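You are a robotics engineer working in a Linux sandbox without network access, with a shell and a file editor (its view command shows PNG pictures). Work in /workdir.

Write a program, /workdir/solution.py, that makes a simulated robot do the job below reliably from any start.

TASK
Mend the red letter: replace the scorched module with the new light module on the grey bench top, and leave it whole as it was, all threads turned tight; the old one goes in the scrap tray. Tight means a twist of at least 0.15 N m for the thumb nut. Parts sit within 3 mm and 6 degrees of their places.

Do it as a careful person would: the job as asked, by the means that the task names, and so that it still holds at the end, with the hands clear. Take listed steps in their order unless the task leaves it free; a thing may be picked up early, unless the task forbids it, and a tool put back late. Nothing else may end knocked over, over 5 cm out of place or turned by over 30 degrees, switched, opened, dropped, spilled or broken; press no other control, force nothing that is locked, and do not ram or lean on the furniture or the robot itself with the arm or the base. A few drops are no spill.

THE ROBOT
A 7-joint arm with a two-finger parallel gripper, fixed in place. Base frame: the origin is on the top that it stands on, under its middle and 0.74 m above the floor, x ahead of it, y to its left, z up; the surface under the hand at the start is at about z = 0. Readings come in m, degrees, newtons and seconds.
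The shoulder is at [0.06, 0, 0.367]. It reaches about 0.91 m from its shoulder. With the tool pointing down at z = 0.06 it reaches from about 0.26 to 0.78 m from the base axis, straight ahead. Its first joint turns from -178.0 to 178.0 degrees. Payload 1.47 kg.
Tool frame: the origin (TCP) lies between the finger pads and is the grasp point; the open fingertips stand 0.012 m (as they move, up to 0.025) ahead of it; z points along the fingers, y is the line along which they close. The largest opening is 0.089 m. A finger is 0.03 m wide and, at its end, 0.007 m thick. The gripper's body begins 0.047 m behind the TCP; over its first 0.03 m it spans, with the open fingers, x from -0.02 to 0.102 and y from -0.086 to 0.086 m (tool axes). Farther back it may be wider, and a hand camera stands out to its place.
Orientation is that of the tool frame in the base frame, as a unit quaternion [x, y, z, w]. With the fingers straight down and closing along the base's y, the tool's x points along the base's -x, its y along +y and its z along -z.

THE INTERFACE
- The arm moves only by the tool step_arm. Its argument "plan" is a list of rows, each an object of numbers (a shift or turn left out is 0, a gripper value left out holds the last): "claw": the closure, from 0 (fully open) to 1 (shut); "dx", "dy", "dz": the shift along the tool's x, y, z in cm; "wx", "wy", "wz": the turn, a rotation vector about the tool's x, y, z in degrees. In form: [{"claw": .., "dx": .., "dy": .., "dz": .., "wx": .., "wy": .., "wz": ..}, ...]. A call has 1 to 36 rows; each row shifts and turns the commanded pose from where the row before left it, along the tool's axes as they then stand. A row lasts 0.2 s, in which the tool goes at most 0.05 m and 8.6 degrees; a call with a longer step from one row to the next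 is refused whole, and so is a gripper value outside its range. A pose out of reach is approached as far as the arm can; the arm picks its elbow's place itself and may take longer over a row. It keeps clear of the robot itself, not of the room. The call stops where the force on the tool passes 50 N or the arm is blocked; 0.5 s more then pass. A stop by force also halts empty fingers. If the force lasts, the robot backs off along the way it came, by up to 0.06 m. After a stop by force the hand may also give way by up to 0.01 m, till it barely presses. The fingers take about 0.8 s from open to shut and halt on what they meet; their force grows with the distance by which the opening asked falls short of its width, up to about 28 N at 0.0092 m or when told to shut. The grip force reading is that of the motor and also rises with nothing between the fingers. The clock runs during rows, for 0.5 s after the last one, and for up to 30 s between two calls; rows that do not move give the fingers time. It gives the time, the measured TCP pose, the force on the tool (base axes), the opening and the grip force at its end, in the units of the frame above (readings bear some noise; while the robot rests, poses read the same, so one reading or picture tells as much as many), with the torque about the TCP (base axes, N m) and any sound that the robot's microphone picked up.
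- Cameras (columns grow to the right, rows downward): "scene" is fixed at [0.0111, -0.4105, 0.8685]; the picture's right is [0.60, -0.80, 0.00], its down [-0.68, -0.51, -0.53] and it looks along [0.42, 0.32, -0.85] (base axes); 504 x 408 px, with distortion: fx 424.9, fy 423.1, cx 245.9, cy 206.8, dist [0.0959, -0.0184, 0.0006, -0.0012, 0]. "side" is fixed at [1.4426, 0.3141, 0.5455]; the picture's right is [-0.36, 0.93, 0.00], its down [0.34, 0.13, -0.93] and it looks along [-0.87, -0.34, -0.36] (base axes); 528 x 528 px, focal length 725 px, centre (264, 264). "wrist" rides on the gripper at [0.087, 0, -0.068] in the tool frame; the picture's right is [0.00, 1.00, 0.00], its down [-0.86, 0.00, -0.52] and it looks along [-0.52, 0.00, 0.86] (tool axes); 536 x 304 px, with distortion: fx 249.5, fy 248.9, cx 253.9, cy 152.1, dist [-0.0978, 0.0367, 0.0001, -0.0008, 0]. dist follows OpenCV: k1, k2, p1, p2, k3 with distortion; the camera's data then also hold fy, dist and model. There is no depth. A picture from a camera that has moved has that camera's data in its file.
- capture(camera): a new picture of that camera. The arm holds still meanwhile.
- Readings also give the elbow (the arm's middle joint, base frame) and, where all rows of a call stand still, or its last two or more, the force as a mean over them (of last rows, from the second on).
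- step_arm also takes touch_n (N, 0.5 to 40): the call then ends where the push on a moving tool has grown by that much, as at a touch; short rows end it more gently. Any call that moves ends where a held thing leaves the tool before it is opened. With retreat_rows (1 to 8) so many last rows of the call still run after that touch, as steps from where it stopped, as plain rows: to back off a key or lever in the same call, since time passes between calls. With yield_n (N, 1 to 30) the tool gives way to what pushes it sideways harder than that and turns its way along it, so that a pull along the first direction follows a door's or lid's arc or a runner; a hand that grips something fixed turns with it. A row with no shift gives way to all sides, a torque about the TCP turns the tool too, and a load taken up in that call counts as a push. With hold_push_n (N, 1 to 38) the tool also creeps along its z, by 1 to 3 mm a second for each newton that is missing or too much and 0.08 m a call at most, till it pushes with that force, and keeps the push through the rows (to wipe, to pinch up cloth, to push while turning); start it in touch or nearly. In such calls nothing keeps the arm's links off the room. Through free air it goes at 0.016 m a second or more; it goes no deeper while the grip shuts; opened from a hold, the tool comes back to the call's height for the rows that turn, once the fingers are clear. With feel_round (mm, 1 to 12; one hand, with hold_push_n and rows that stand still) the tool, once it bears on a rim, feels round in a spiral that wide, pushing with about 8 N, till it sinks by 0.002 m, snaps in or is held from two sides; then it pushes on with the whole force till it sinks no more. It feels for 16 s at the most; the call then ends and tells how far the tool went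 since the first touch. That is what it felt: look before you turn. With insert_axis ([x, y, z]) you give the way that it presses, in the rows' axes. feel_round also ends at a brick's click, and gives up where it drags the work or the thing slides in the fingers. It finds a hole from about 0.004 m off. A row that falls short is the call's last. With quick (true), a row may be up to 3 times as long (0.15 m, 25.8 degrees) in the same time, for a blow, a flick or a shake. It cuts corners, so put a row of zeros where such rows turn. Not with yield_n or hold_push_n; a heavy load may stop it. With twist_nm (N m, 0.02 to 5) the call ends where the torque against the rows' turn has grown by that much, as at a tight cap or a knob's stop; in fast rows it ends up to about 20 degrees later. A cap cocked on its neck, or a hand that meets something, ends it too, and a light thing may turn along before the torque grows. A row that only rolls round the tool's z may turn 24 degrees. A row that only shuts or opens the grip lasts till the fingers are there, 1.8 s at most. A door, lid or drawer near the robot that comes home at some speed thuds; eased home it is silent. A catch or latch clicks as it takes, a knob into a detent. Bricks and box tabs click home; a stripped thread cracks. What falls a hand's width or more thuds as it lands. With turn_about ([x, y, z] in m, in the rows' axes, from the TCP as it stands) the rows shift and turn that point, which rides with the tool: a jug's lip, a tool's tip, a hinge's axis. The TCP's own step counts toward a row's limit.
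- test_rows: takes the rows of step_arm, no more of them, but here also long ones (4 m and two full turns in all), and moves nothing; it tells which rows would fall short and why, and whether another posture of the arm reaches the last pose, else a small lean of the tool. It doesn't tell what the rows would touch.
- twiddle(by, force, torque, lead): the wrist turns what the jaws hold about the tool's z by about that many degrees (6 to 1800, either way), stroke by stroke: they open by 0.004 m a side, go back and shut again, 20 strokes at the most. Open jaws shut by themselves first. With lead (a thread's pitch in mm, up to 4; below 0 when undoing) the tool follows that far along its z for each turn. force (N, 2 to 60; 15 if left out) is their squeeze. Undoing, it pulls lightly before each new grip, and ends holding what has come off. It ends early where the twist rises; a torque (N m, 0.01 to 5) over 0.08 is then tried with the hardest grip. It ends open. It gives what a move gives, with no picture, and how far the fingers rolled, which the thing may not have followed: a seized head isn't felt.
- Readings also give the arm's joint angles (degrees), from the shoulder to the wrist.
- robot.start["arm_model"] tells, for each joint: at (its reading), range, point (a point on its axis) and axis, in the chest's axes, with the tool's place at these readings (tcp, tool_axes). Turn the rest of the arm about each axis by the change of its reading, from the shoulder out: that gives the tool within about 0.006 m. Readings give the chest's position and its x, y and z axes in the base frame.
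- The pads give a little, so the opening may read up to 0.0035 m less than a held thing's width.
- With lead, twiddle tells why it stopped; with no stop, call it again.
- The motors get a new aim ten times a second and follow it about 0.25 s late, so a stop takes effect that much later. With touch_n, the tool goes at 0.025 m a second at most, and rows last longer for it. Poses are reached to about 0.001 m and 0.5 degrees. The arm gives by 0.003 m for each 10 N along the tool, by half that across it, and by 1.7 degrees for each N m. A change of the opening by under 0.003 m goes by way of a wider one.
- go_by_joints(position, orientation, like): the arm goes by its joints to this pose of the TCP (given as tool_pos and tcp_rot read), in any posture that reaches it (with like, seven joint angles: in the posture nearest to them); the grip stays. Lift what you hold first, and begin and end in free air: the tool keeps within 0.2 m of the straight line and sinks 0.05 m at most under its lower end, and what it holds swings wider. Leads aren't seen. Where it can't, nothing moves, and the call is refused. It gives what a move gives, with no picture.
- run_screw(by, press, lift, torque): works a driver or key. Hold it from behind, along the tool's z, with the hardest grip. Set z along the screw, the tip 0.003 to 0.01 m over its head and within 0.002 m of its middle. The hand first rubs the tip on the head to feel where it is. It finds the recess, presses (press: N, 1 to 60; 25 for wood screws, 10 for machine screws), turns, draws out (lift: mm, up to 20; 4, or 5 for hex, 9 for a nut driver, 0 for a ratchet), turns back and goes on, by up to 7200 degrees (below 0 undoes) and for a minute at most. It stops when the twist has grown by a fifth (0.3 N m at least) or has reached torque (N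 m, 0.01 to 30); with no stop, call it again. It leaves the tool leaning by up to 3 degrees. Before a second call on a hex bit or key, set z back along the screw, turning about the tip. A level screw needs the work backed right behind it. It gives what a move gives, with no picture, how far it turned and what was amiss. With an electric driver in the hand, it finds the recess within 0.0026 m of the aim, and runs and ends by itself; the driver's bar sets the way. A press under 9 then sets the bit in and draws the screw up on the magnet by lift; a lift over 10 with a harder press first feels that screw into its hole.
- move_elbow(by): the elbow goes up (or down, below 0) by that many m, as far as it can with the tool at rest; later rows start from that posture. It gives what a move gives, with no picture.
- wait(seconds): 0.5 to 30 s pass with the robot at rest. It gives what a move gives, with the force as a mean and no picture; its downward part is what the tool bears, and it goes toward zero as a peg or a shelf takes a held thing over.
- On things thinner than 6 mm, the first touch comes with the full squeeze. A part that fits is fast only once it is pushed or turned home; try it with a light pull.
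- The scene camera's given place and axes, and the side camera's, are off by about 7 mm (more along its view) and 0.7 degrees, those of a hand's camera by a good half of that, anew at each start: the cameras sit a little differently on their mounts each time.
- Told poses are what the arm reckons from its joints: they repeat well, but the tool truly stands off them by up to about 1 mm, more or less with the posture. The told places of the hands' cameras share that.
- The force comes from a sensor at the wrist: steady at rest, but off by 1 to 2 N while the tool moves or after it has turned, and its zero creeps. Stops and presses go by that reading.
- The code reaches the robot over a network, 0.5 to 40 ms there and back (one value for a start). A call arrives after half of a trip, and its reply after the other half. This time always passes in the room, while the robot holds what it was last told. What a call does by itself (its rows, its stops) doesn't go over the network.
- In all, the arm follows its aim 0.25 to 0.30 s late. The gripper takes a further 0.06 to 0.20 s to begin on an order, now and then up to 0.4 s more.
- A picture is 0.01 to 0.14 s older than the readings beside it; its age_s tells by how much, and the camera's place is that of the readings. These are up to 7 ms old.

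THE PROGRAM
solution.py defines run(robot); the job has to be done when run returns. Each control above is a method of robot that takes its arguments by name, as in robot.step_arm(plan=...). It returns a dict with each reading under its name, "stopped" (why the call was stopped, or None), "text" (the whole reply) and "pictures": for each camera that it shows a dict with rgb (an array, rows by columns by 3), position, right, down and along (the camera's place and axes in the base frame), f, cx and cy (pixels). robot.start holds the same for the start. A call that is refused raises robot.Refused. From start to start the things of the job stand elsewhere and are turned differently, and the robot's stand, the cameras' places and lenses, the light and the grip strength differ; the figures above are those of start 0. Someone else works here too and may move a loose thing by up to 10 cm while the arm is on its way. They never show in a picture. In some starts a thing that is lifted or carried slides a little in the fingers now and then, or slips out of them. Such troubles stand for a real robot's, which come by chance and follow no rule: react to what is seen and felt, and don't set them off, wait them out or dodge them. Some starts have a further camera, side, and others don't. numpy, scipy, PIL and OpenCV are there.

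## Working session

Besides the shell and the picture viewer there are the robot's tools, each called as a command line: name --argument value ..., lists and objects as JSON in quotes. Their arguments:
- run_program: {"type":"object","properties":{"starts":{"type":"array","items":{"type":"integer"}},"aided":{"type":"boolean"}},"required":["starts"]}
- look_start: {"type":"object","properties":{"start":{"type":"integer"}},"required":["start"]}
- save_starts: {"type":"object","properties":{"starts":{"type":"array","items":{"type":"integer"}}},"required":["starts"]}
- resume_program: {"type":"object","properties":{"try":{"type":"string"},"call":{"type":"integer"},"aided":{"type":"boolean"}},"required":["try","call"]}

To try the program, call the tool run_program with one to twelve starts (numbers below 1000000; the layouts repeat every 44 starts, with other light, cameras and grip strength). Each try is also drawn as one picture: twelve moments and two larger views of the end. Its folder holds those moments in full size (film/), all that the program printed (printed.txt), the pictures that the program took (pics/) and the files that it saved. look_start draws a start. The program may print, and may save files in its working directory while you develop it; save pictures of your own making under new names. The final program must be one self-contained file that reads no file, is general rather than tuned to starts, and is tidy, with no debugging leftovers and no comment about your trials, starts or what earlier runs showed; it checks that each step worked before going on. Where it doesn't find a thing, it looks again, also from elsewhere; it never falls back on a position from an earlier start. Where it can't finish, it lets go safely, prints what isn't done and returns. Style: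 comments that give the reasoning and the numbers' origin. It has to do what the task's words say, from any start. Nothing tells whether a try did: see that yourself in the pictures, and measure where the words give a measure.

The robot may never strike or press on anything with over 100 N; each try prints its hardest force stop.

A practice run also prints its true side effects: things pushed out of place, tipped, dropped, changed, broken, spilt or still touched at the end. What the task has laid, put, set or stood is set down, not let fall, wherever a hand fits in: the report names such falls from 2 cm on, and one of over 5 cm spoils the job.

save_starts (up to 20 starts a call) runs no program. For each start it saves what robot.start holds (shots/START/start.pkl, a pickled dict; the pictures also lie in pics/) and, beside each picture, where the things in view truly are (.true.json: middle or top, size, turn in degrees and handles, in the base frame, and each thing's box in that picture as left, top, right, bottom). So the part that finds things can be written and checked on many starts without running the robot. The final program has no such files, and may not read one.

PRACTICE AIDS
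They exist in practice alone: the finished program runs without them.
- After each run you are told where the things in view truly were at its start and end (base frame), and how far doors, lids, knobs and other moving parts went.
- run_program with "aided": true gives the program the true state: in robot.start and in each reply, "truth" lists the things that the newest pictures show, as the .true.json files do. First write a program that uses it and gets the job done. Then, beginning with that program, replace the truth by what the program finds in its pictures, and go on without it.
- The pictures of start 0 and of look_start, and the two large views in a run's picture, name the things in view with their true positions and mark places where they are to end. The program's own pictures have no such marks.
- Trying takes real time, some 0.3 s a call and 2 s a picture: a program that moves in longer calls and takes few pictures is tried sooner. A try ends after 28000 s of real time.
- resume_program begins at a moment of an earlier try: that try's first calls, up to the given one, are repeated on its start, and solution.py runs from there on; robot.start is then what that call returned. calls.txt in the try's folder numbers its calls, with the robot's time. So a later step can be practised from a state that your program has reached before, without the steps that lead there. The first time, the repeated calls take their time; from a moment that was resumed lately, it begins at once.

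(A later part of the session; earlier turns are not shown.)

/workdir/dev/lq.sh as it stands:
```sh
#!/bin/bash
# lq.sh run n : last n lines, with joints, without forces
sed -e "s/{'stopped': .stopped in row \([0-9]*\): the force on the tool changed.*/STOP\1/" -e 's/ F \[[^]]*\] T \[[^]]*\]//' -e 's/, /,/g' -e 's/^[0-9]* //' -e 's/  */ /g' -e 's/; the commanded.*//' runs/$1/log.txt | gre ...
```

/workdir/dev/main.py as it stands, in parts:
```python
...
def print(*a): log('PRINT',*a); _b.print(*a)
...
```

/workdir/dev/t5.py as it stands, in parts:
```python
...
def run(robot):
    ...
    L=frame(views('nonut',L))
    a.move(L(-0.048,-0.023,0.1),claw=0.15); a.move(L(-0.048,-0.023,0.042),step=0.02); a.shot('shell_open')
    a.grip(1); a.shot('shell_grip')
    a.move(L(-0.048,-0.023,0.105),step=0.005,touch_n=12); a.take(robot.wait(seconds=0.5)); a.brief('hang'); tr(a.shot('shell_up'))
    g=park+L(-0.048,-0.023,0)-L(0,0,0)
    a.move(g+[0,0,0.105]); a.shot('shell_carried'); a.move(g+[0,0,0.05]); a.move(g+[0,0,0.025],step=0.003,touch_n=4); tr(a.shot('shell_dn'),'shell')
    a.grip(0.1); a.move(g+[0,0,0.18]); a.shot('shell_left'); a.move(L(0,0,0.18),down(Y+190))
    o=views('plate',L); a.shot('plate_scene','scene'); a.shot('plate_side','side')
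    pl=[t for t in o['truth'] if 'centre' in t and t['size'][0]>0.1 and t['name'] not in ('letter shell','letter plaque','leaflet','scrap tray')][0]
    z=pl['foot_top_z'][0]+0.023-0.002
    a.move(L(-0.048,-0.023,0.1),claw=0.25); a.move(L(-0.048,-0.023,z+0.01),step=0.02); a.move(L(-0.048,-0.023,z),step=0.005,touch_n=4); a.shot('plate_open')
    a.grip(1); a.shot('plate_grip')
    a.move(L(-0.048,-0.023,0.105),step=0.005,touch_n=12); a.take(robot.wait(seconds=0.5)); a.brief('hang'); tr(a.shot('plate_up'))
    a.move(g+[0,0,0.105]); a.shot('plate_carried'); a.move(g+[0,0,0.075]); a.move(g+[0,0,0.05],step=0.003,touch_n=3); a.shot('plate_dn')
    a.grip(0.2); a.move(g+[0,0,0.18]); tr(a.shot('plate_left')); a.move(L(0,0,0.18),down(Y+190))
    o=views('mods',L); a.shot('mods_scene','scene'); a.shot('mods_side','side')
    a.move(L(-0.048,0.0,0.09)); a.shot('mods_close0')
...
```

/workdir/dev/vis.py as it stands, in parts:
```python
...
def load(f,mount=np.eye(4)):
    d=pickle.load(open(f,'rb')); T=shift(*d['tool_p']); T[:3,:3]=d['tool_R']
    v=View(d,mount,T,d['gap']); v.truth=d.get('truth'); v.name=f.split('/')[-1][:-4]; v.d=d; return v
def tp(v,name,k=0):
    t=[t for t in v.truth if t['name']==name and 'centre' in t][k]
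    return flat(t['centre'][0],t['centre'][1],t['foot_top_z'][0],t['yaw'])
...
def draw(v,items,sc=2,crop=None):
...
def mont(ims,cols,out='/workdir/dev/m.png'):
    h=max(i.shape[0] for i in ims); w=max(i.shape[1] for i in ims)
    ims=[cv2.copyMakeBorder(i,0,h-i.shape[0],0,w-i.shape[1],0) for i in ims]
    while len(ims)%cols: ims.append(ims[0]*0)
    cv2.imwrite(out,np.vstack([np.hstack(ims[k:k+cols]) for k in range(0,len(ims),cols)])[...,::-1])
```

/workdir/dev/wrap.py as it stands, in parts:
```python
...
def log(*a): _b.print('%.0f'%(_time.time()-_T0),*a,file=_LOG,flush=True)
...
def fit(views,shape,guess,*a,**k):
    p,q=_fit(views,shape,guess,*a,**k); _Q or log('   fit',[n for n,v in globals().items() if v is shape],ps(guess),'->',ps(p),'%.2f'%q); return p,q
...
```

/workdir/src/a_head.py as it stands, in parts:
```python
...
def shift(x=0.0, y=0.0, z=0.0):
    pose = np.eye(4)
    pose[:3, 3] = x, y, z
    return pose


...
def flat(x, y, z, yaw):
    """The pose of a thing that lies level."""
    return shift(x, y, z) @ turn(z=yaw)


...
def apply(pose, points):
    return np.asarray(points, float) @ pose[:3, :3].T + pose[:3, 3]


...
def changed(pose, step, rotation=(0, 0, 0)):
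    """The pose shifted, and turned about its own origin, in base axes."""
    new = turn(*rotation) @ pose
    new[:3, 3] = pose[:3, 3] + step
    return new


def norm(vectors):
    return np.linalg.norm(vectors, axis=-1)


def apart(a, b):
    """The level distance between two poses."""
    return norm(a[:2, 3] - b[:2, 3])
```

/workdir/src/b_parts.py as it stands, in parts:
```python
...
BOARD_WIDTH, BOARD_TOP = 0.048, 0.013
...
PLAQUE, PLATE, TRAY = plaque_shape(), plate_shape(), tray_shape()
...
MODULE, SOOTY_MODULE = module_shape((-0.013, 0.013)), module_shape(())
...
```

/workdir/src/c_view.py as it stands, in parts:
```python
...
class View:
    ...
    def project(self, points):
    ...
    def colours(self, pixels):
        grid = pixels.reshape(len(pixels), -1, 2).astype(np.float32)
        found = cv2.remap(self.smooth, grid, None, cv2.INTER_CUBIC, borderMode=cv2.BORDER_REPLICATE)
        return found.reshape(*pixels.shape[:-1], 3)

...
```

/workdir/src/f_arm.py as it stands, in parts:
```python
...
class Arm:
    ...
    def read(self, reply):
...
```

```bash
cd /workdir; grep -n "scrap tray\|TRAY" runs/016_start45/log.txt | cut -c1-200 | head -20; echo; dev/lq.sh 016_start51 60 205 240
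```

```text
319:538 >> find_on_bench scrap trayNone
321:538    search scrap tray 0.34(613.5 -114.7 -0.0 y3.9 t0.0) 0.1s
322:538    search scrap tray 0.67(628.5 -109.7 -0.0 y3.9 t0.0) 0.1s
323:538    search scrap tray  0.1s
324:538    search scrap tray 0.90(628.5 -114.7 -0.0 y7.8 t0.0) 0.1s
329:542    search scrap tray 0.86(633.5 -114.7 -0.0 y7.8 t0.0) 0.1s
330:542    fit ['TRAY'] (633.5 -114.7 -0.0 y7.8 t0.0) -> (633.5 -113.9 -0.0 y6.1 t0.0) 0.92
340:545 >> transfer scorched module(406.3 -96.6 13.0 y-89.8 t0.0) scrap tray(633.5 -113.9 -0.0 y6.1 t0.0)
358:559 >> set_down scrap tray(633.5 -113.9 -0.0 y6.1 t0.0)
359:559 >> bring scrap tray(633.5 -113.9 -0.0 y6.1 t0.0)
365:569    confirm scrap tray (633.5 -113.9 -0.0 y6.1 t0.0) -> (633.5 -113.9 -0.0 y6.1 t0.0) share 0.54 UNSEEN
382:584 >> find_again scrap tray(633.5 -113.9 -0.0 y6.1 t0.0)
383:584 >> find_loose scrap tray(633.5 -113.9 -0.0 y6.1 t0.0)
384:584 >> poses_of_large scrap tray(633.5 -113.9 -0.0 y6.1 t0.0)
399:597    search scrap tray 0.92(633.5 -113.9 0.0 y3.9 t0.0) 0.1s
400:597    search scrap tray 0.81(628.5 -118.9 25.0 y11.7 t0.0) 0.1s
401:597    search scrap tray 0.70(623.5 -118.9 50.0 y11.7 t0.0) 0.1s
402:597    search scrap tray 0.85(633.5 -113.9 0.0 y3.9 t0.0) 0.1s
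403:597    search scrap tray 0.76(638.5 -118.9 25.0 y11.7 t0.0) 0.1s
404:597    search scrap tray 0.65(643.5 -123.9 50.0 y11.7 t0.0) 0.1s

 plan_rows n24 cost 0.58 worst 0.00 opt 1 0.3s
#206 step n=10 t407 (308.9 150.1 149.2 y-170.9 t0.0) g32.0/0 q [58,-14,-31,165,-15,28,-147] 
 plan_rows n24 cost 0.14 worst 0.00 opt 0 0.4s
#208 step n=16 t411 (126.1 615.0 151.8 y-170.9 t0.0) g32.0/0 q [89,40,-7,89,6,51,-109] 
>> look_round
 plan_rows n12 cost 0.10 worst 0.00 opt 0 0.3s
#210 step n=12 t414 (440.0 571.1 250.0 y-168.5 t0.3) g32.0/0 q [61,50,-8,56,6,74,-138] 
 plan_rows n12 cost 0.13 worst 0.00 opt 0 0.1s
#212 step n=15 t418 (439.3 570.1 250.0 y101.4 t0.2) g32.0/0 q [68,52,-22,56,18,76,-52] 
 plan_rows n12 cost 0.15 worst 0.01 opt 0 0.1s
#214 step n=15 t422 (439.4 570.5 250.4 y11.3 t0.1) g32.0/0 q [75,55,-38,55,31,78,33] 
 plan_rows n12 cost 0.21 worst 0.05 opt 0 0.2s
#216 step n=15 t425 (439.2 570.1 250.1 y-78.6 t0.2) g32.0/0 q [79,59,-50,53,41,82,119] 
 plan_rows n24 cost 0.48 worst 0.21 opt 12 0.4s
#218 step n=28 t435 (265.2 123.8 151.7 y101.2 t0.2) g32.0/0 q [66,-32,-47,172,-40,37,-44] 
>> transfer light module(210.8 90.5 -0.0 y147.8 t0.0) letter(314.5 354.0 -0.0 y-90.2 t0.0)
>> fetch light module(210.8 90.5 -0.0 y147.8 t0.0)
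>> pick light module(210.8 90.5 -0.0 y147.8 t0.0)
>> grasp light module(210.8 90.5 -0.0 y147.8 t0.0)
 plan_rows n2 cost 33.23 worst 25.38 opt 1 0.1s
 plan_joints cost 13.06 worst 9.35 opt 1 h 0.17 [ 109. 46. -99. 152. -121. -56. 175.] 1.1s
 plan_joints cost 19.95 worst 14.85 opt 1 h 0.20 [109. -15. -79. 144. -23. 41. 80.] 1.2s
 plan_joints cost 19.72 worst 14.92 opt 1 h 0.22 [113. -14. -82. 138. -19. 46. 78.] 1.1s
 plan_joints cost 19.83 worst 15.11 opt 1 h 0.25 [121. -11. -88. 131. -14. 50. 74.] 1.3s
>> pick light module(210.8 90.5 -0.0 y147.8 t0.0)
>> grasp light module(210.8 90.5 -0.0 y147.8 t0.0)
 plan_rows n144 cost 0.76 worst 0.21 opt 110 1.6s
#220 step n=12 t444 (214.9 96.6 67.4 y57.9 t16.2) g32.0/0 q [75,2,-39,172,-12,21,-10] 
#221 step n=1 t445 (214.9 96.6 67.4 y57.9 t16.2) g49.9/0 q [75,2,-39,172,-12,21,-10] 
 confirm light module (210.8 90.5 -0.0 y147.8 t0.0) -> (210.9 90.9 -0.0 y148.0 t0.0) share 0.88 
#223 step n=3 t446 (215.3 96.7 62.8 y58.2 t15.8) g49.9/0 q [75,4,-38,172,-10,19,-12] 
#224 step n=3 t447 (213.9 97.3 61.8 y57.8 t16.2) g49.9/0 q [75,5,-37,172,-8,19,-13] 
#225 step n=3 t449 (214.5 96.4 62.0 y58.2 t15.8) g49.9/0 q [75,5,-38,172,-10,19,-12] 
#226 step touch_n=4 n=9 t451 (209.9 89.5 29.5 y58.2 t16.3) g49.9/0 q [64,17,-20,171,12,9,-26] 
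#227 step n=1 t453 (209.9 88.5 29.3 y57.9 t16.3) g36.0/28 q [63,17,-20,171,12,9,-26] 
 confirm light module (210.9 90.9 -0.0 y148.0 t0.0) -> (210.9 89.6 -0.0 y147.8 t0.0) share 0.78 
#229 step n=11 t456 (215.6 97.9 67.2 y57.9 t16.3) g36.0/27 q [79,3,-42,172,-10,21,-12] 
>> put_aside light module(216.6 99.0 37.9 y147.8 t0.0)
>> set_down
>> bring
#230 step n=4 t457 (222.0 107.0 105.2 y57.9 t16.3) g36.0/28 q [79,-12,-47,170,-26,36,0] 
 plan_rows n72 cost 0.50 worst 0.00 opt 3 0.9s
#231 step n=9 t460 (354.4 135.3 67.7 y57.8 t16.0) g0.0/23 q [72,23,-39,146,15,32,-38] {'stopped': 'stopped in row 8: the held thing left the tool
#232 step n=4 t461 (363.1 149.9 125.5 y57.8 t16.0) g0.0/22 q [78,13,-47,144,3,42,-30] 
>> find_loose light module(355.6 136.4 38.4 y147.8 t0.5)
#233 step n=1 t463 (363.1 149.9 125.4 y57.8 t16.0) g88.8/0 q [78,13,-47,144,3,42,-30] 
>> poses_of_small light module(355.6 136.4 38.4 y147.8 t0.5)
>> look_round
 plan_rows n12 cost 0.16 worst 0.00 opt 0 0.2s
#234 step n=18 t467 (327.9 146.4 200.0 y160.0 t0.2) g88.8/0 q [75,-29,-50,158,-31,45,-108] 
 plan_rows n12 cost 0.13 worst 0.00 opt 0 0.2s
#236 step n=15 t471 (366.7 164.6 200.0 y69.6 t0.3) g88.8/0 q [64,-13,-37,151,-13,40,-32] 
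 plan_rows n12 cost 0.13 worst 0.00 opt 0 0.1s
#238 step n=15 t474 (383.5 126.1 200.1 y-20.3 t0.3) g88.8/0 q [49,-12,-29,152,-9,39,48] 
 plan_rows n12 cost 0.13 worst 0.00 opt 0 0.2s
#240 step n=15 t478 (345.5 108.2 200.0 y-110.1 t0.2) g88.8/0 q [35,-20,-16,160,-8,40,137] 
 blobs yellowness
 blobs paleness [490. 149. 8.] [251. 286. 27.] [340. 206. 18.] [502. 144. 44.] [491. 286. 16.] [512. 290. 56.]
>> look_round
 plan_rows n12 cost 0.06 worst 0.00 opt 0 0.1s
```

```bash
cd /workdir; for s in 44 45 46 51 67 72 87 42 8 15 5 75; do echo == $s; grep "left the tool\|UNSEEN\|REFUSED\|FOUND\|put_aside\|find_again\|blocked\|reach" runs/016_start$s/log.txt | sed -e 's/ F \[.*q \[[^]]*\]//' | cut -c1-170; done
```

```text
== 44
536 >> put_aside red shell(307.5 -165.0 49.5 y179.7 t0.3)
661 >> put_aside light module(41.6 -178.9 29.3 y35.1 t0.0)
679    confirm light module (46.8 -325.6 0.1 y-21.6 t0.2) -> (46.8 -325.6 0.1 y-21.6 t0.2) share 0.21 UNSEEN
710    FOUND light module (55.0 -320.0 0.0 y36.3 t0.0) tilt 0 mid [  55.   -319.97    5.5 ]
== 45
492 >> put_aside red shell(358.0 -114.7 49.1 y-179.8 t0.1)
569    confirm scrap tray (633.5 -113.9 -0.0 y6.1 t0.0) -> (633.5 -113.9 -0.0 y6.1 t0.0) share 0.54 UNSEEN
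569 >> put_aside scorched module(633.8 -114.2 34.7 y65.9 t0.1)
584 >> find_again scrap tray(633.5 -113.9 -0.0 y6.1 t0.0)
598    FOUND scrap tray (634.0 -116.1 -4.8 y6.3 t5.9) tilt 6 mid [ 633.69 -114.84    7.67]
655    FOUND scorched module (593.2 0.6 -18.1 y97.6 t87.9) tilt 92 mid [598.63   1.35 -18.3 ]
== 46
733    confirm red shell (255.3 -163.3 10.0 y180.0 t0.0) -> (255.3 -163.3 10.0 y180.0 t0.0) share 0.55 UNSEEN
736 >> put_aside red shell(255.3 -163.4 50.2 y180.0 t0.1)
953 >> put_aside light module(304.1 -148.4 20.1 y90.5 t0.2)
967 >> find_again letter(255.6 -163.9 -0.0 y-180.0 t0.0)
== 51
509 >> put_aside red shell(314.9 353.0 49.5 y-90.0 t0.1)
680 >> put_aside light module(216.6 99.0 37.9 y147.8 t0.0)
684 #231 step n=9 t460 (354.4 135.3 67.7 y57.8 t16.0) {'stopped': 'stopped in row 8: the held thing left the tool; the commanded pose is now the measured one'}
726    FOUND light module (341.8 210.9 8.4 y-11.1 t88.6) tilt 89 mid [340.71 205.48   8.58]
740 >> put_aside light module(338.3 192.6 43.4 y-11.1 t88.6)
== 67
536 >> put_aside red shell(156.3 -266.0 49.2 y-179.2 t0.1)
785 >> put_aside reflector plate(156.3 -269.8 62.6 y-179.3 t0.5)
== 72
319 #95 step n=4 t201 (199.6 -39.3 77.6 y61.8 t0.2) {'out of reach, approached as far as the arm can': "row 2 (row 2: the arm would meet the robot's body; short b
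322 #97 step n=5 t202 (201.9 -40.5 77.7 y61.6 t0.2) {'stopped': "stopped in row 1: the arm was blocked (hand on the robot's body); the commanded pose is now the m
== 87
549 >> put_aside red shell(205.9 -263.7 49.6 y-179.9 t0.3)
730    confirm light module (42.6 -154.1 -0.0 y1.8 t0.0) -> (42.6 -154.1 -0.0 y1.8 t0.0) share 0.43 UNSEEN
732 >> put_aside light module(43.6 -179.5 29.7 y1.7 t0.1)
== 42
481 >> put_aside red shell(306.3 -265.5 50.3 y179.8 t0.2)
512    confirm reflector plate (305.5 -266.2 24.0 y179.8 t0.0) -> (305.5 -266.2 24.0 y179.8 t0.0) share 0.46 UNSEEN
== 8
502 >> put_aside red shell(312.4 352.4 49.1 y-90.0 t0.0)
== 15
495 >> put_aside red shell(477.0 28.2 49.2 y-135.0 t0.0)
770 >> put_aside reflector plate(477.3 24.1 61.4 y-134.7 t0.0)
785 >> find_again letter(477.0 27.4 -0.0 y-134.9 t0.0)
807 #340 step n=22 t564 (495.2 79.2 91.5 y135.0 t0.1) {'stopped': 'stopped in row 22: the held thing left the tool; the commanded pose is now the measured one'}
824    FOUND reflector plate (476.9 27.5 24.0 y-135.2 t0.0) tilt 0 mid [476.86  27.51  26.  ]
896 >> put_aside red shell(474.6 25.9 32.8 y-129.0 t0.2)
907 >> find_again letter(474.6 26.0 -0.0 y-129.2 t0.0)
== 5
568 >> put_aside red shell(208.1 -266.7 50.3 y-179.4 t0.0)
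792 >> put_aside light module(255.1 -250.6 19.9 y90.3 t0.3)
808 >> find_again letter(207.0 -266.6 -0.0 y-179.7 t0.0)
983 >> put_aside reflector plate(207.4 -275.6 62.6 y-179.5 t0.4)
999 >> find_again letter(207.6 -272.2 -0.0 y-179.5 t0.0)
1290    confirm thumb nut (256.7 -347.8 50.0 y-179.6 t0.0) -> (256.7 -347.8 50.0 y-179.6 t0.0) share 0.44 UNSEEN
== 75
687 >> put_aside red shell(255.9 -167.4 50.2 y-179.4 t0.2)
817 >> put_aside light module(0.0 -214.7 37.9 y170.2 t0.1)
```

```bash
cd /workdir; grep -n ">> insert\|>> put_aside\|>> put_back" runs/016_start67/log.txt | cut -c1-100; awk '/>> put_back_plate/{f=1} f' runs/016_start67/log.txt | grep -v "cap wrist\|search\| fit " | sed -e "s/{'stopped': .stopped in row \([0-9]*\): the force on the tool changed.*/STOP\1/" -e 's/ q \[[^]]*\]//' -e 's/ T \[[^]]*\]//' -e 's/^[0-9]* //' | cut -c1-190 | head -60
```

```text
276:536 >> put_aside red shell(156.3 -266.0 49.2 y-179.2 t0.1)
430:649 >> insert
442:660 >> put_back_plate
478:685 >> insert
590:785 >> put_aside reflector plate(156.3 -269.8 62.6 y-179.3 t0.5)
>> put_back_plate
>> sight_letter
#239 step n=4 t446 (204.4 -246.4 104.6 y90.3 t0.4) F [-0.19, 0.31, -0.08] g32.1/0 
   plan_rows n24 cost 0.04 worst 0.00 opt 0 0.3s
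#240 step n=6 t448 (157.3 -266.6 170.2 y90.4 t0.3) F [-0.08, 0.11, 0.1] g32.1/0 
>> transfer reflector plate(-171.9 -297.6 40.0 y15.7 t0.0) letter(156.8 -265.1 -0.0 y-179.5 t0.0)
>> fetch reflector plate(-171.9 -297.6 40.0 y15.7 t0.0)
>> pick reflector plate(-171.9 -297.6 40.0 y15.7 t0.0)
>> grasp reflector plate(-171.9 -297.6 40.0 y15.7 t0.0)
#242 step n=1 t449 (157.3 -266.5 170.1 y90.4 t0.3) F [-0.07, 0.05, 0.02] g58.0/0 
   plan_rows n8 cost 0.26 worst 0.00 opt 0 0.2s
#243 step n=28 t455 (-211.6 -333.7 94.0 y-74.4 t0.4) F [-0.88, -0.08, 0.01] g58.0/0 
   confirm reflector plate (-171.9 -297.6 40.0 y15.7 t0.0) -> (-172.0 -297.3 40.0 y15.7 t0.0) share 1.00 
#245 step n=3 t456 (-212.1 -331.8 90.8 y-74.4 t0.2) F [-0.56, -0.17, 0.36] g58.0/0 
#246 step n=3 t458 (-211.9 -333.0 90.7 y-73.9 t0.4) F [-0.56, -0.24, 0.51] g58.0/0 
#247 step n=3 t459 (-212.1 -333.3 89.6 y-74.3 t0.1) F [-0.56, -0.16, 0.6] g58.0/0 
#248 step n=3 t460 (-211.9 -332.3 90.7 y-74.3 t0.1) F [-0.87, -0.09, 0.47] g58.0/0 
#249 step touch_n=4 n=9 t462 (-212.1 -331.4 55.4 y-74.3 t0.1) F [0.4, 0.4, 0.2] g58.0/0 
#250 step n=1 t464 (-211.9 -331.7 55.6 y-74.4 t0.1) F [0.02, 0.25, 0.15] g43.5/28 
   confirm reflector plate (-172.0 -297.3 40.0 y15.7 t0.0) -> (-171.1 -297.4 40.0 y15.6 t0.0) share 0.99 
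#252 step n=10 t467 (-212.1 -331.8 95.3 y-74.4 t0.1) F [-0.04, 0.17, -0.56] g43.5/27 
>> seat reflector plate(-171.3 -297.5 79.7 y15.6 t0.0)
>> bring letter(156.8 -265.1 -0.0 y-179.5 t0.0)
#253 step n=3 t468 (-211.8 -331.5 104.8 y-74.4 t0.1) F [0.0, 0.11, -0.64] g43.5/28 
   plan_rows n1 cost 0.32 worst 0.07 opt 0 0.1s
#254 step n=26 t474 (205.0 -242.8 84.0 y90.6 t0.4) F [0.19, 0.16, -0.44] g43.5/27 
   held reflector plate moved [ 0.2  0.3 -1. ] [ 0.5  0.3 -0. ] share 0.88 (157.1 -265.2 69.3 y-179.3 t0.3) true (157.0 -266.0 68.0 y-179.0 t0.0)
   confirm letter (156.8 -265.1 -0.0 y-179.5 t0.0) -> (156.1 -266.1 -0.0 y-179.4 t0.0) share 0.95 
>> insert
#256 step n=3 t475 (204.0 -244.3 83.5 y90.6 t0.4) F [0.32, 0.3, -0.37] g43.5/28 
#257 step touch_n=4 n=2 t476 (203.9 -243.6 77.1 y90.2 t0.7) F [-0.2, -0.2, -0.5] g43.5/27 
#258 step n=3 t477 (203.9 -243.5 77.0 y90.7 t0.4) F [-0.18, -0.31, -0.57] g43.5/28 
#259 step touch_n=2 n=21 t480 (204.1 -243.8 61.9 y90.7 t0.4) F [-0.2, 0.1, -0.6] g43.5/28 STOP10
#260 step touch_n=3 n=13 t481 (203.9 -243.9 61.5 y90.7 t0.4) F [-0.1, 0.3, -0.4] g43.5/28 STOP2
#261 step n=6 t482 (204.2 -243.7 76.5 y90.7 t0.4) F [-0.11, 0.02, -0.12] g43.5/28 
   held reflector plate moved [-0.4  0.3  0.6] [ 0.  -0.1  0.2] share 0.99 (156.7 -266.5 61.2 y-179.4 t0.3) true (157.0 -267.0 61.0 y-179.0 t0.0)
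   confirm letter (156.1 -266.1 -0.0 y-179.4 t0.0) -> (156.4 -266.0 -0.0 y-179.5 t0.0) share 0.97 
#263 step n=3 t484 (202.7 -242.7 77.2 y90.6 t1.0) F [0.21, 0.18, 0.08] g43.5/28 
#264 step touch_n=2 n=20 t485 (202.4 -242.7 74.6 y90.6 t1.0) F [0.8, -0.1, -0.6] g43.5/28 STOP4
#265 step n=3 t486 (202.9 -242.7 77.4 y90.6 t1.0) F [-0.08, -0.18, -0.87] g43.5/28 
   held reflector plate moved [ 0.3 -0.3 -1.1] [ 0.2  0.2 -0.2] share 0.87 (155.2 -265.3 62.9 y-179.3 t0.3) true (155.0 -266.0 60.0 y-179.0 t0.0)
   confirm letter (156.4 -266.0 -0.0 y-179.5 t0.0) -> (156.3 -266.4 -0.0 y-179.4 t0.0) share 0.98 
#267 step n=3 t487 (204.2 -244.8 77.3 y90.2 t0.6) F [-0.12, -0.23, -0.78] g43.5/28 
#268 step n=3 t488 (204.1 -245.8 75.9 y90.6 t0.7) F [-0.22, -0.03, -0.54] g43.5/28 
#269 step n=3 t490 (204.1 -244.8 76.8 y90.6 t1.0) F [0.05, -0.46, -0.22] g43.5/28 
#270 step touch_n=2 n=21 t491 (203.6 -244.4 74.9 y90.6 t1.0) F [0.0, 0.7, -0.9] g43.5/28 STOP3
#271 step n=3 t492 (204.1 -245.4 76.8 y90.6 t1.0) F [0.12, 0.39, -0.66] g43.5/28 
   held reflector plate moved [-0.5  0.2  1.1] [-0.2 -0.2  0.1] share 0.99 (156.5 -268.5 61.2 y-179.4 t0.6) true (157.0 -269.0 60.0 y-179.0 t0.0)
   confirm letter (156.3 -266.4 -0.0 y-179.4 t0.0) -> (156.2 -266.5 -0.0 y-179.5 t0.0) share 0.93 
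#273 step n=3 t493 (204.5 -242.1 77.6 y90.6 t0.3) F [0.0, 0.15, -0.79] g43.5/28 
#274 step touch_n=2 n=21 t496 (204.9 -242.2 60.9 y90.6 t0.4) F [-0.4, -0.8, 0.2] g43.5/28 STOP11
#275 step touch_n=3 n=12 t497 (204.9 -242.4 60.5 y90.6 t0.6) F [0.0, 0.1, 1.3] g43.5/27 STOP2
#276 step n=6 t499 (204.7 -241.5 77.7 y90.6 t0.4) F [0.08, 0.09, -0.65] g43.5/28 
   held reflector plate moved [-0.3  0.2 -0.1] [-0.1  0.  -0. ] share 0.99 (157.2 -264.7 62.6 y-179.4 t0.2) true (157.0 -265.0 62.0 y-179.0 t0.0)
   confirm letter (156.2 -266.5 -0.0 y-179.5 t0.0) -> (156.6 -266.4 -0.0 y-179.3 t0.0) share 0.98 
#278 step n=3 t500 (202.8 -243.3 77.6 y90.6 t0.4) F [0.24, 0.0, -0.53] g43.5/28 
#279 step n=3 t501 (201.6 -243.3 77.1 y90.6 t0.6) F [0.45, 0.23, -0.5] g43.5/27 
#280 step n=3 t502 (202.8 -244.3 77.1 y90.6 t0.6) F [0.2, 0.27, -0.41] g43.5/27 
#281 step n=3 t504 (201.7 -243.0 77.7 y90.7 t0.3) F [0.3, 0.28, -0.63] g43.5/27 
#282 step touch_n=2 n=21 t505 (201.8 -243.5 74.3 y90.7 t0.3) F [-0.2, -0.4, 2.7] g43.5/28 STOP4
```

```bash
cd /workdir; cat > dev/ins.sh <<'E'
#!/bin/bash
# ins.sh run step : the feel calls in a step
awk -v s=">> $2" '/>> (take_off|put_back|fit_new|scrap_old|check_l)/{f=index($0,s)>0} f' runs/$1/log.txt | grep "touch_n=[23]\|>> insert\|>> release\|>> put_aside${3:+\|$3}" | sed -e "s/{'stopped': .stopped in row \([0-9]*\): the force on the tool changed.*/STOP\1/" -e 's/ q \[[^]]*\]//' -e 's/^[0-9]* //' -e 's/, /,/g' | cut -c1-190
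E
chmod +x dev/ins.sh; dev/ins.sh 016_start67 put_back_plate; for s in 44 46 87 42 8 75; do echo == $s;  dev/ins.sh 016_start$s put_back_plate; done
```

```text
>> insert
#259 step touch_n=2 n=21 t480 (204.1 -243.8 61.9 y90.7 t0.4) F [-0.2,0.1,-0.6] T [-0.01,-0.05,0.0] g43.5/28 STOP10
#260 step touch_n=3 n=13 t481 (203.9 -243.9 61.5 y90.7 t0.4) F [-0.1,0.3,-0.4] T [-0.05,-0.03,0.0] g43.5/28 STOP2
#264 step touch_n=2 n=20 t485 (202.4 -242.7 74.6 y90.6 t1.0) F [0.8,-0.1,-0.6] T [0.01,-0.03,-0.05] g43.5/28 STOP4
#270 step touch_n=2 n=21 t491 (203.6 -244.4 74.9 y90.6 t1.0) F [0.0,0.7,-0.9] T [-0.06,-0.05,-0.05] g43.5/28 STOP3
#274 step touch_n=2 n=21 t496 (204.9 -242.2 60.9 y90.6 t0.4) F [-0.4,-0.8,0.2] T [-0.06,-0.03,-0.02] g43.5/28 STOP11
#275 step touch_n=3 n=12 t497 (204.9 -242.4 60.5 y90.6 t0.6) F [0.0,0.1,1.3] T [-0.18,0.02,-0.01] g43.5/27 STOP2
#282 step touch_n=2 n=21 t505 (201.8 -243.5 74.3 y90.7 t0.3) F [-0.2,-0.4,2.7] T [0.19,0.27,0.0] g43.5/28 STOP4
#286 step touch_n=2 n=20 t508 (206.0 -244.7 75.2 y90.6 t0.7) F [-0.3,-0.1,-0.3] T [0.02,-0.04,0.0] g43.5/27 STOP3
#290 step touch_n=2 n=20 t512 (203.4 -240.9 74.2 y90.8 t0.6) F [0.6,-0.2,-0.2] T [-0.02,0.06,0.02] g43.5/28 STOP3
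#294 step touch_n=2 n=20 t516 (202.8 -245.7 74.6 y90.6 t0.1) F [0.1,0.1,0.5] T [-0.1,-0.01,0.0] g43.5/28 STOP3
#299 step touch_n=2 n=21 t520 (206.8 -242.0 74.7 y90.6 t0.6) F [-0.4,0.2,1.1] T [-0.01,0.07,0.03] g43.5/28 STOP3
#304 step touch_n=2 n=21 t525 (201.0 -242.3 73.9 y90.6 t0.4) F [0.0,-0.1,-0.3] T [0.02,-0.02,0.0] g43.5/27 STOP4
#309 step touch_n=2 n=20 t530 (205.0 -246.2 74.0 y90.6 t0.4) F [-0.3,0.2,-0.2] T [-0.03,-0.05,0.0] g43.5/28 STOP3
#314 step touch_n=2 n=21 t535 (204.7 -239.8 75.2 y90.6 t0.7) F [0.1,0.1,-0.4] T [-0.02,0.0,0.0] g43.5/28 STOP3
#318 step touch_n=2 n=21 t539 (201.6 -245.2 74.1 y90.6 t0.4) F [-0.4,0.2,1.3] T [-0.13,-0.01,-0.04] g43.5/28 STOP4
#322 step touch_n=2 n=20 t542 (206.2 -243.5 74.2 y90.8 t0.7) F [-0.3,0.3,-0.9] T [-0.02,-0.06,0.0] g43.5/28 STOP4
#328 step touch_n=2 n=20 t548 (202.3 -241.2 74.3 y90.7 t0.9) F [0.4,0.3,-0.3] T [-0.06,0.04,0.0] g43.5/28 STOP3
#332 step touch_n=2 n=20 t552 (202.9 -246.1 74.0 y90.6 t0.8) F [-0.2,-0.9,1.4] T [0.2,0.17,0.03] g43.5/27 STOP4
>> put_aside reflector plate(156.3 -269.8 62.6 y-179.3 t0.5)
#339 step touch_n=3 n=7 t562 (504.4 -383.6 24.6 y91.1 t1.0) F [-0.5,0.3,0.9] T [0.01,0.0,-0.02] g43.5/28 STOP7
#345 step touch_n=3 n=7 t571 (524.7 -124.2 24.7 y90.6 t1.5) F [-0.9,0.0,0.3] T [-0.06,-0.08,-0.01] g43.5/28 STOP7
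#351 step touch_n=3 n=7 t580 (406.3 -3.5 24.9 y120.5 t1.5) F [0.4,-0.8,0.5] T [0.01,0.03,0.02] g43.5/28 STOP7
#357 step touch_n=3 n=7 t588 (407.4 -3.7 24.8 y120.3 t1.9) F [0.2,-0.2,1.1] T [-0.06,0.03,0.0] g43.5/27 STOP7
#363 step touch_n=3 n=7 t597 (546.8 -22.2 24.6 y120.3 t1.7) F [0.0,0.2,-0.1] T [-0.04,0.01,0.01] g43.5/28 STOP7
#369 step touch_n=3 n=7 t606 (584.6 -184.3 24.6 y90.8 t1.2) F [-0.8,-0.1,0.7] T [0.06,-0.04,0.0] g43.5/28 STOP7
#371 step touch_n=3 n=8 t609 (584.0 -182.7 24.6 y90.2 t1.2) F [-0.3,-0.2,0.3] T [0.02,0.03,-0.01] g43.5/28 STOP8
== 44
>> insert
#281 step touch_n=2 n=20 t527 (354.4 -142.7 39.3 y90.3 t0.3) F [0.3,0.3,0.9] T [0.0,0.1,-0.04] g43.5/28 STOP20
>> release letter(306.5 -165.9 -0.0 y-180.0 t0.0)
== 46
>> insert
#396 step touch_n=2 n=20 t669 (302.8 -141.2 39.2 y90.2 t0.3) F [-0.2,0.3,0.3] T [0.06,-0.02,0.02] g43.6/28 STOP20
>> release letter(255.7 -164.0 -0.0 y-179.9 t0.0)
== 87
>> insert
#310 step touch_n=2 n=20 t574 (253.7 -241.3 40.0 y90.0 t0.0) F [-0.5,-0.1,0.7] T [0.07,-0.06,0.0] g43.5/28 STOP20
>> release letter(206.3 -264.1 -0.0 y-179.9 t0.0)
== 42
>> insert
#291 step touch_n=2 n=20 t495 (354.2 -243.1 39.2 y89.7 t0.5) F [-0.4,0.4,0.5] T [-0.07,-0.04,-0.02] g43.5/28 STOP20
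>> release letter(306.2 -267.0 0.0 y179.8 t0.0)
== 8
>> insert
#242 step touch_n=2 n=20 t455 (291.4 402.8 40.9 y179.9 t0.3) F [-0.2,0.0,-0.6] T [0.01,-0.02,-0.02] g44.1/28 STOP20
>> release letter(313.6 353.5 -0.0 y-89.9 t0.0)
== 75
>> insert
#346 step touch_n=2 n=21 t621 (303.9 -144.9 61.6 y90.3 t0.9) F [0.2,-0.2,-0.3] T [0.02,0.02,0.0] g44.0/28 STOP9
#347 step touch_n=3 n=13 t622 (304.0 -144.8 61.3 y90.3 t0.8) F [-0.3,0.0,2.1] T [0.18,0.28,0.0] g44.0/27 STOP2
#354 step touch_n=2 n=21 t631 (303.0 -143.4 61.3 y90.3 t0.9) F [0.1,0.2,-0.2] T [-0.03,0.0,0.0] g43.6/28 STOP10
#355 step touch_n=3 n=13 t634 (303.5 -142.7 38.6 y90.3 t0.6) F [-0.1,-0.2,0.9] T [0.06,0.06,0.01] g43.6/28 STOP13
>> release letter(256.1 -168.3 -0.0 y-179.6 t0.0)
```

```bash
cd /workdir; for s in 46 5; do echo == $s;  dev/ins.sh 016_start$s fit_new 'held\|confirm' | sed -e 's/moved \[.*\] share/sh/' -e 's/confirm letter .*->/L/' | head -34; done
```

```text
== 46
   confirm light module (301.7 87.5 -0.0 y164.6 t0.0) -> (302.4 87.4 -0.0 y164.5 t0.0) share 0.96 
   confirm light module (302.4 87.4 -0.0 y164.5 t0.0) -> (303.3 91.6 -0.0 y164.5 t0.0) share 0.64 
   held light module sh 0.59 (303.3 -145.6 38.5 y90.1 t0.1) true (299.0 -146.0 39.0 y-90.0 t0.0)
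   L (255.6 -163.7 -0.0 y-179.9 t0.0) share 0.84 
>> insert
#277 step touch_n=2 n=9 t514 (298.8 -145.7 45.6 y90.0 t0.0) F [0.1,0.3,0.2] T [-0.04,0.02,0.01] g18.0/28 STOP5
   held light module sh 0.48 (303.4 -145.7 19.9 y90.1 t0.1) true (299.0 -146.0 20.0 y-90.0 t0.0)
   L (255.4 -164.0 -0.0 y-179.9 t0.0) share 0.82 
#281 step touch_n=2 n=9 t518 (298.9 -144.8 45.6 y90.0 t0.0) F [-0.1,-0.2,0.3] T [0.03,0.01,0.01] g18.0/27 STOP5
   held light module sh 0.60 (303.0 -144.8 20.0 y90.1 t0.1) true (299.0 -145.0 20.0 y-90.0 t0.0)
   L (255.6 -163.8 -0.0 y-179.9 t0.0) share 0.82 
#285 step touch_n=2 n=9 t522 (299.5 -147.3 46.0 y89.9 t0.0) F [-0.1,-0.1,0.5] T [0.03,-0.02,0.0] g18.0/28 STOP5
   held light module sh 0.66 (303.7 -147.1 19.0 y90.1 t0.1) true (299.0 -147.0 19.0 y-90.0 t0.0)
   L (255.5 -163.8 -0.0 y-179.9 t0.0) share 0.82 
#289 step touch_n=2 n=10 t527 (299.7 -145.0 45.6 y89.9 t0.0) F [0.0,0.0,0.5] T [0.0,0.0,0.0] g18.0/28 STOP6
   held light module sh 0.62 (303.8 -144.8 20.0 y90.1 t0.1) true (299.0 -145.0 20.0 y-90.0 t0.0)
   L (255.4 -163.8 -0.0 y-180.0 t0.0) share 0.86 
#293 step touch_n=2 n=10 t531 (298.2 -146.4 45.7 y89.9 t0.0) F [0.2,0.1,0.3] T [-0.02,0.02,0.0] g18.0/28 STOP6
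   held light module sh 0.59 (302.4 -146.1 20.0 y90.1 t0.1) true (298.0 -146.0 20.0 y-90.0 t0.0)
   L (255.5 -164.0 -0.0 y-179.9 t0.0) share 0.83 
#297 step touch_n=2 n=10 t535 (300.2 -146.3 45.7 y89.9 t0.0) F [0.1,0.2,0.2] T [-0.03,0.0,0.02] g18.0/28 STOP6
   held light module sh 0.59 (304.7 -146.6 19.9 y90.1 t0.1) true (300.0 -146.0 20.0 y-90.0 t0.0)
   L (255.4 -163.8 -0.0 y-180.0 t0.0) share 0.83 
#304 step touch_n=2 n=10 t543 (298.3 -144.8 45.6 y89.8 t0.0) F [-0.1,0.0,0.5] T [0.0,0.02,0.0] g18.0/28 STOP5
   held light module sh 0.60 (302.7 -144.8 20.0 y90.0 t0.1) true (298.0 -145.0 20.0 y-90.0 t0.0)
   L (255.5 -163.9 -0.0 y-179.9 t0.0) share 0.83 
#308 step touch_n=2 n=9 t547 (298.5 -147.1 45.7 y89.8 t0.0) F [0.2,0.0,0.1] T [0.01,0.02,0.01] g18.0/28 STOP5
   held light module sh 0.67 (302.6 -147.3 19.8 y90.0 t0.1) true (298.0 -147.0 20.0 y-90.0 t0.0)
   L (255.4 -164.0 -0.0 y-179.9 t0.0) share 0.82 
#312 step touch_n=2 n=9 t551 (300.6 -144.9 45.7 y89.8 t0.6) F [0.0,-0.1,0.6] T [0.0,0.0,0.0] g18.0/28 STOP5
   held light module sh 0.57 (304.9 -144.8 20.2 y90.0 t0.5) true (300.0 -145.0 20.0 y-90.0 t0.0)
   L (255.6 -163.7 -0.0 y-179.9 t0.0) share 0.82 
#317 step touch_n=2 n=9 t556 (298.2 -145.0 45.5 y89.8 t0.0) F [0.1,0.0,0.2] T [0.01,-0.01,-0.01] g18.0/28 STOP5
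   held light module sh 0.53 (301.9 -145.2 20.0 y90.0 t0.1) true (298.0 -145.0 20.0 y-90.0 t0.0)
== 5
   confirm light module (-7.3 -287.3 0.0 y-1.3 t0.0) -> (-7.1 -287.4 0.0 y-1.4 t0.0) share 1.00 
   confirm light module (-7.1 -287.4 0.0 y-1.4 t0.0) -> (-3.8 -288.0 0.0 y-0.9 t0.0) share 0.67 
   held light module sh 0.16 (255.6 -247.2 37.1 y90.4 t0.1) true (255.0 -251.0 37.0 y-90.0 t0.0)
   L (207.1 -266.9 -0.0 y-179.6 t0.0) share 0.89 
>> insert
#231 step touch_n=2 n=10 t449 (254.5 -252.7 46.6 y90.0 t0.2) F [0.0,0.0,0.5] T [-0.01,0.03,0.0] g18.0/28 STOP6
   held light module sh 0.20 (255.2 -248.5 19.9 y90.4 t0.1) true (254.0 -253.0 20.0 y-90.0 t0.0)
   L (207.1 -266.8 -0.0 y-179.7 t0.0) share 0.61 
#235 step touch_n=2 n=9 t454 (253.4 -252.1 46.7 y90.0 t0.4) F [-0.1,0.3,0.4] T [-0.06,0.03,-0.01] g18.0/28 STOP6
   held light module sh 0.12 (254.6 -247.7 20.0 y90.4 t0.5) true (254.0 -252.0 20.0 y-90.0 t0.0)
   L (207.0 -266.9 -0.0 y-179.7 t0.0) share 0.62 
#239 step touch_n=2 n=9 t458 (253.9 -253.8 46.6 y90.0 t0.2) F [-0.3,0.1,-0.1] T [-0.02,-0.04,0.0] g18.0/28 STOP5
   held light module sh 0.27 (254.3 -249.8 20.2 y90.4 t0.1) true (254.0 -254.0 20.0 y-90.0 t0.0)
   L (207.3 -271.8 -0.0 y-179.5 t0.0) share 0.79 
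#245 step touch_n=2 n=9 t464 (255.7 -256.4 46.6 y90.0 t0.2) F [0.1,0.3,0.5] T [-0.06,0.04,0.0] g18.0/28 STOP6
   held light module sh 0.18 (256.7 -252.2 20.3 y90.4 t0.4) true (256.0 -256.0 20.0 y-90.0 t0.0)
   L (207.4 -272.0 -0.0 y-179.5 t0.0) share 0.78 
#251 step touch_n=2 n=10 t471 (253.4 -257.1 46.7 y90.0 t0.2) F [-0.1,0.2,-0.1] T [-0.04,-0.01,0.0] g18.0/28 STOP6
   held light module sh 0.10 (254.2 -252.8 20.3 y90.4 t0.1) true (253.0 -257.0 20.0 y-90.0 t0.0)
   L (207.2 -271.9 -0.0 y-179.5 t0.0) share 0.82 
#256 step touch_n=2 n=10 t476 (255.7 -258.0 46.7 y90.0 t0.2) F [0.0,0.2,0.3] T [-0.03,0.0,0.0] g18.0/28 STOP5
   held light module sh 0.14 (256.2 -253.8 20.0 y90.4 t0.1) true (256.0 -258.0 20.0 y-90.0 t0.0)
   L (207.4 -271.9 -0.0 y-179.5 t0.0) share 0.76 
#262 step touch_n=2 n=10 t483 (253.9 -256.0 46.8 y90.0 t0.1) F [-0.1,-0.3,0.3] T [0.01,-0.01,0.0] g18.0/28 STOP6
   held light module sh 0.20 (254.2 -251.6 19.3 y90.4 t0.1) true (254.0 -256.0 19.0 y-90.0 t0.0)
   L (207.3 -271.9 -0.0 y-179.5 t0.0) share 0.71 
#266 step touch_n=2 n=10 t487 (254.6 -258.5 46.7 y90.0 t0.1) F [0.2,-0.3,0.6] T [0.01,0.05,0.01] g18.0/28 STOP6
   held light module sh 0.12 (254.5 -254.8 20.2 y90.4 t0.1) true (254.0 -259.0 20.0 y-90.0 t0.0)
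   L (207.2 -272.0 -0.0 y-179.5 t0.0) share 0.82 
#271 step touch_n=2 n=9 t493 (256.1 -257.1 46.5 y90.0 t0.5) F [0.0,0.0,0.1] T [0.0,0.01,-0.01] g18.0/28 STOP5
   held light module sh 0.16 (256.7 -252.9 19.8 y90.4 t0.5) true (256.0 -257.0 20.0 y-90.0 t0.0)
   L (207.3 -272.2 -0.0 y-179.5 t0.0) share 0.82 
#275 step touch_n=2 n=10 t497 (252.7 -257.8 46.8 y90.0 t0.3) F [0.2,0.1,0.8] T [-0.05,0.0,0.0] g18.0/28 STOP6
   held light module sh 0.18 (253.2 -253.4 19.1 y90.4 t0.1) true (253.0 -258.0 19.0 y-90.0 t0.0)
```

```bash
cd /workdir; cat > dev/z2.py <<'E'
exec(open('/workdir/dev/vis.py').read())
ims=[]
for r,ns in (('016_start46',(270,279)),('016_start5',(223,237))):
    m=pickle.load(open(f'runs/{r}/mount.pkl','rb'))
    fs=sorted(glob.glob(f'runs/{r}/s_*.pkl'))
    for n in ns:
        f=min(fs,key=lambda f:abs(int(f[-8:-4])-n)); v=load(f,m)
        ms=[flat(t['centre'][0],t['centre'][1],t['foot_top_z'][0],t['yaw']) for t in v.truth if t['name']=='light module' and 'centre' in t]
        M=min(ms,key=lambda p:apart(p,v.tool)); it=[(MODULE,M)]
        L=flat(.2556,-.1638,0,180) if '46' in r else flat(.2071,-.2668,0,-179.6)
        it.append((PLAQUE,L,[(MODULE,M)]))
        ims.append(draw(v,it,1.8))
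mont(ims,2)
E
python dev/z2.py
```

```text
(no output)
```

View /workdir/dev/m.png

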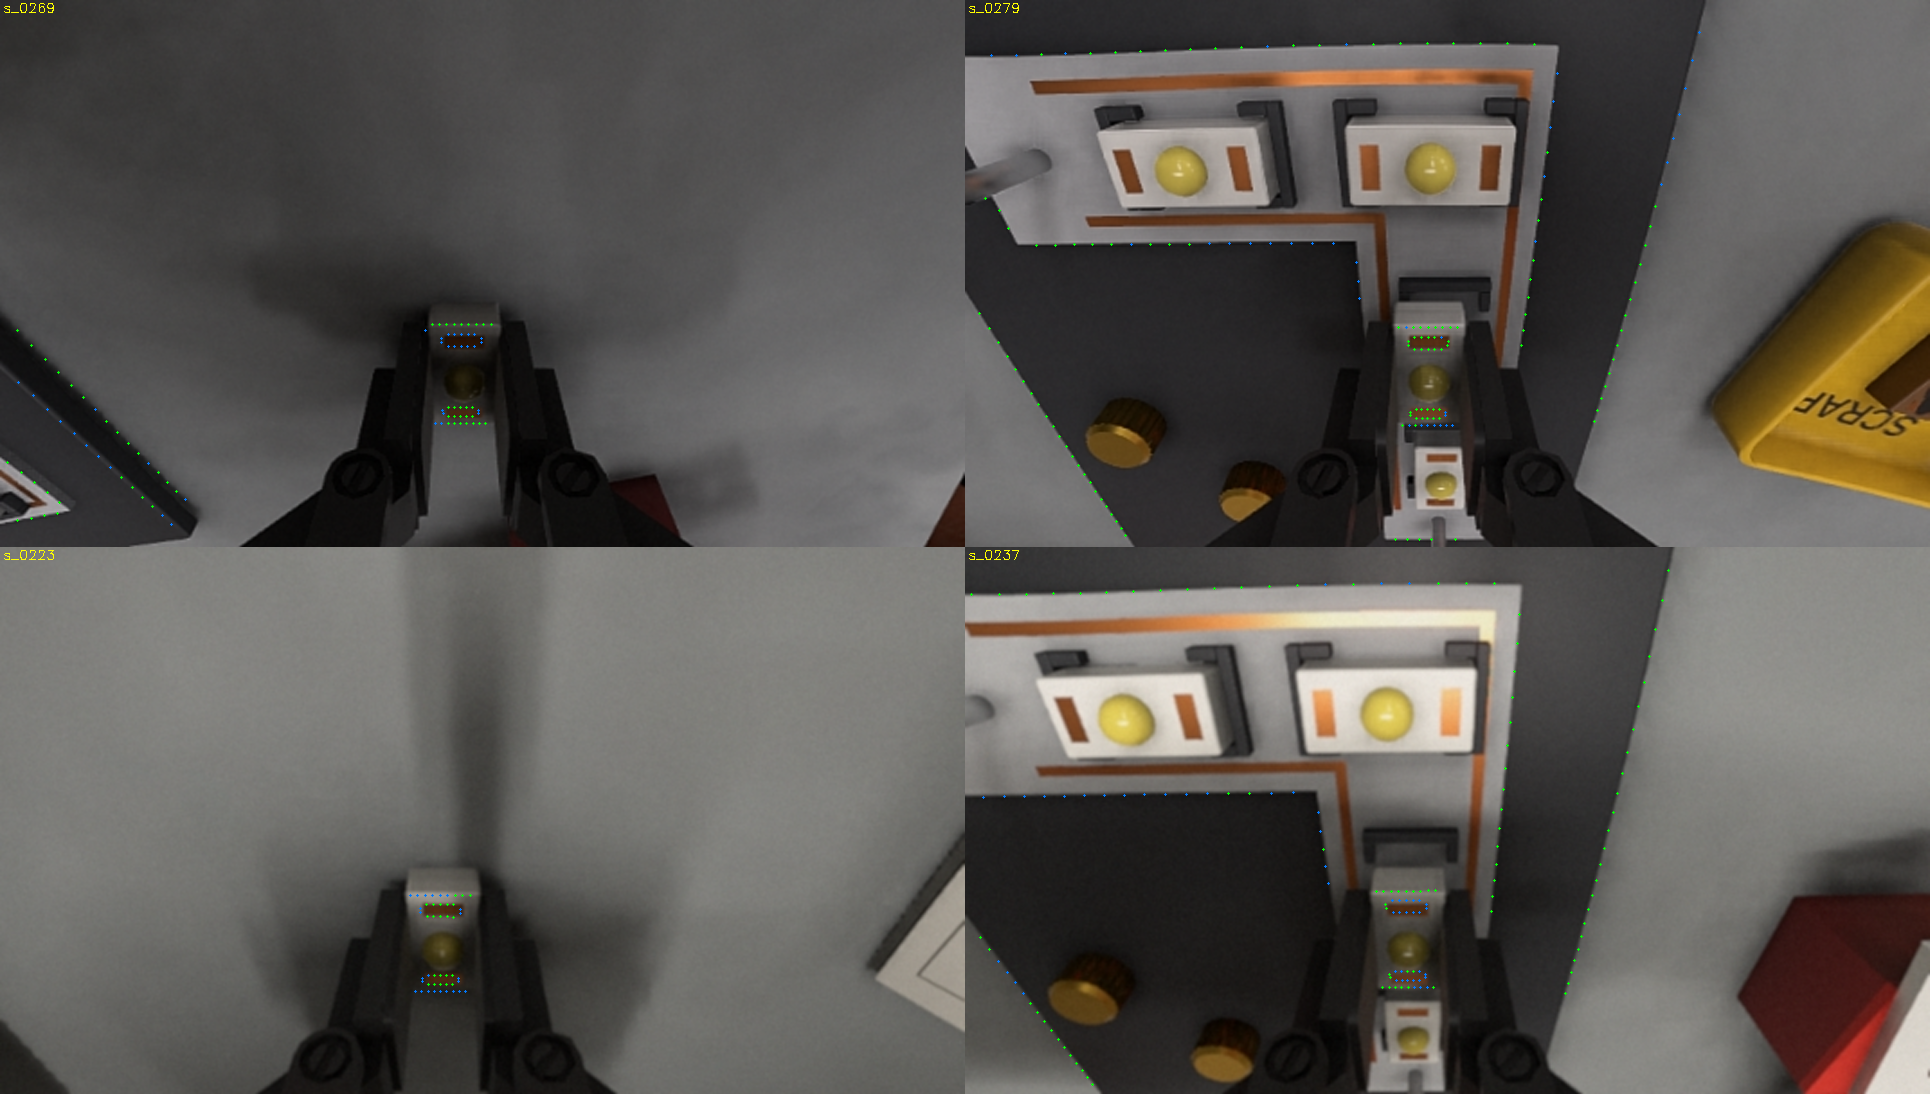

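```bash
cd /workdir; cat > dev/z3.py <<'E'
exec(open('/workdir/dev/vis.py').read())
def rect(v,T,z,xs,ys,res=0.0002):
    x,y=np.meshgrid(np.arange(*xs,res),np.arange(*ys,res)[::-1]); p=apply(T,np.stack([x,y,0*x+z],-1))
    im=np.clip(v.colours(v.project(p))*1.3,0,255).astype(np.uint8).copy()
    for g in np.arange(-0.2,0.2,0.01):
        c=int(round((g-xs[0])/res)); r=int(round((ys[1]-g)/res))-1
        if 0<=c<im.shape[1]: im[::4,c]=(0,255,0); cv2.putText(im,'%d'%round(g*1e3),(c-8,10),0,0.35,(255,255,0))
        if 0<=r<im.shape[0]: im[r,::4]=(0,255,0); cv2.putText(im,'%d'%round(g*1e3),(0,r),0,0.35,(255,255,0))
    return im
ims=[]
for r in ('016_start46','016_start8'):
    m=pickle.load(open(f'runs/{r}/mount.pkl','rb'))
    for f in sorted(glob.glob(f'runs/{r}/s_*.pkl')):
        v=load(f,m)
        try: P=tp(v,'letter plaque'); S=[t for t in v.truth if t['name']=='scorched module'][0]
        except IndexError: continue
        L=P@shift(0.0017,0,0); L[2,3]=0
        if 0.075<v.tool[2,3]<0.18 and apart(v.tool,L)<0.06 and norm(np.array(S['centre'][:2])-L[:2,3])<0.1 and v.d['gap']<0.06:
            L,s=fit([v],PLAQUE,L); print(f,s,v.tool[2,3]); ims.append(rect(v,L,BOARD_TOP,(-0.08,0.08),(-0.105,0.105),0.00025))
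mont(ims[-3:],3)
E
python dev/z3.py
```

```text
runs/016_start46/s_0218.pkl 0.6040609137055838 0.0798
runs/016_start46/s_0239.pkl 0.9601990049751243 0.1693
runs/016_start46/s_0242.pkl 0.8148148148148148 0.0835
runs/016_start8/s_0153.pkl 0.542713567839196 0.0795
runs/016_start8/s_0172.pkl 0.9710743801652892 0.1683
runs/016_start8/s_0175.pkl 0.9084967320261438 0.084
```

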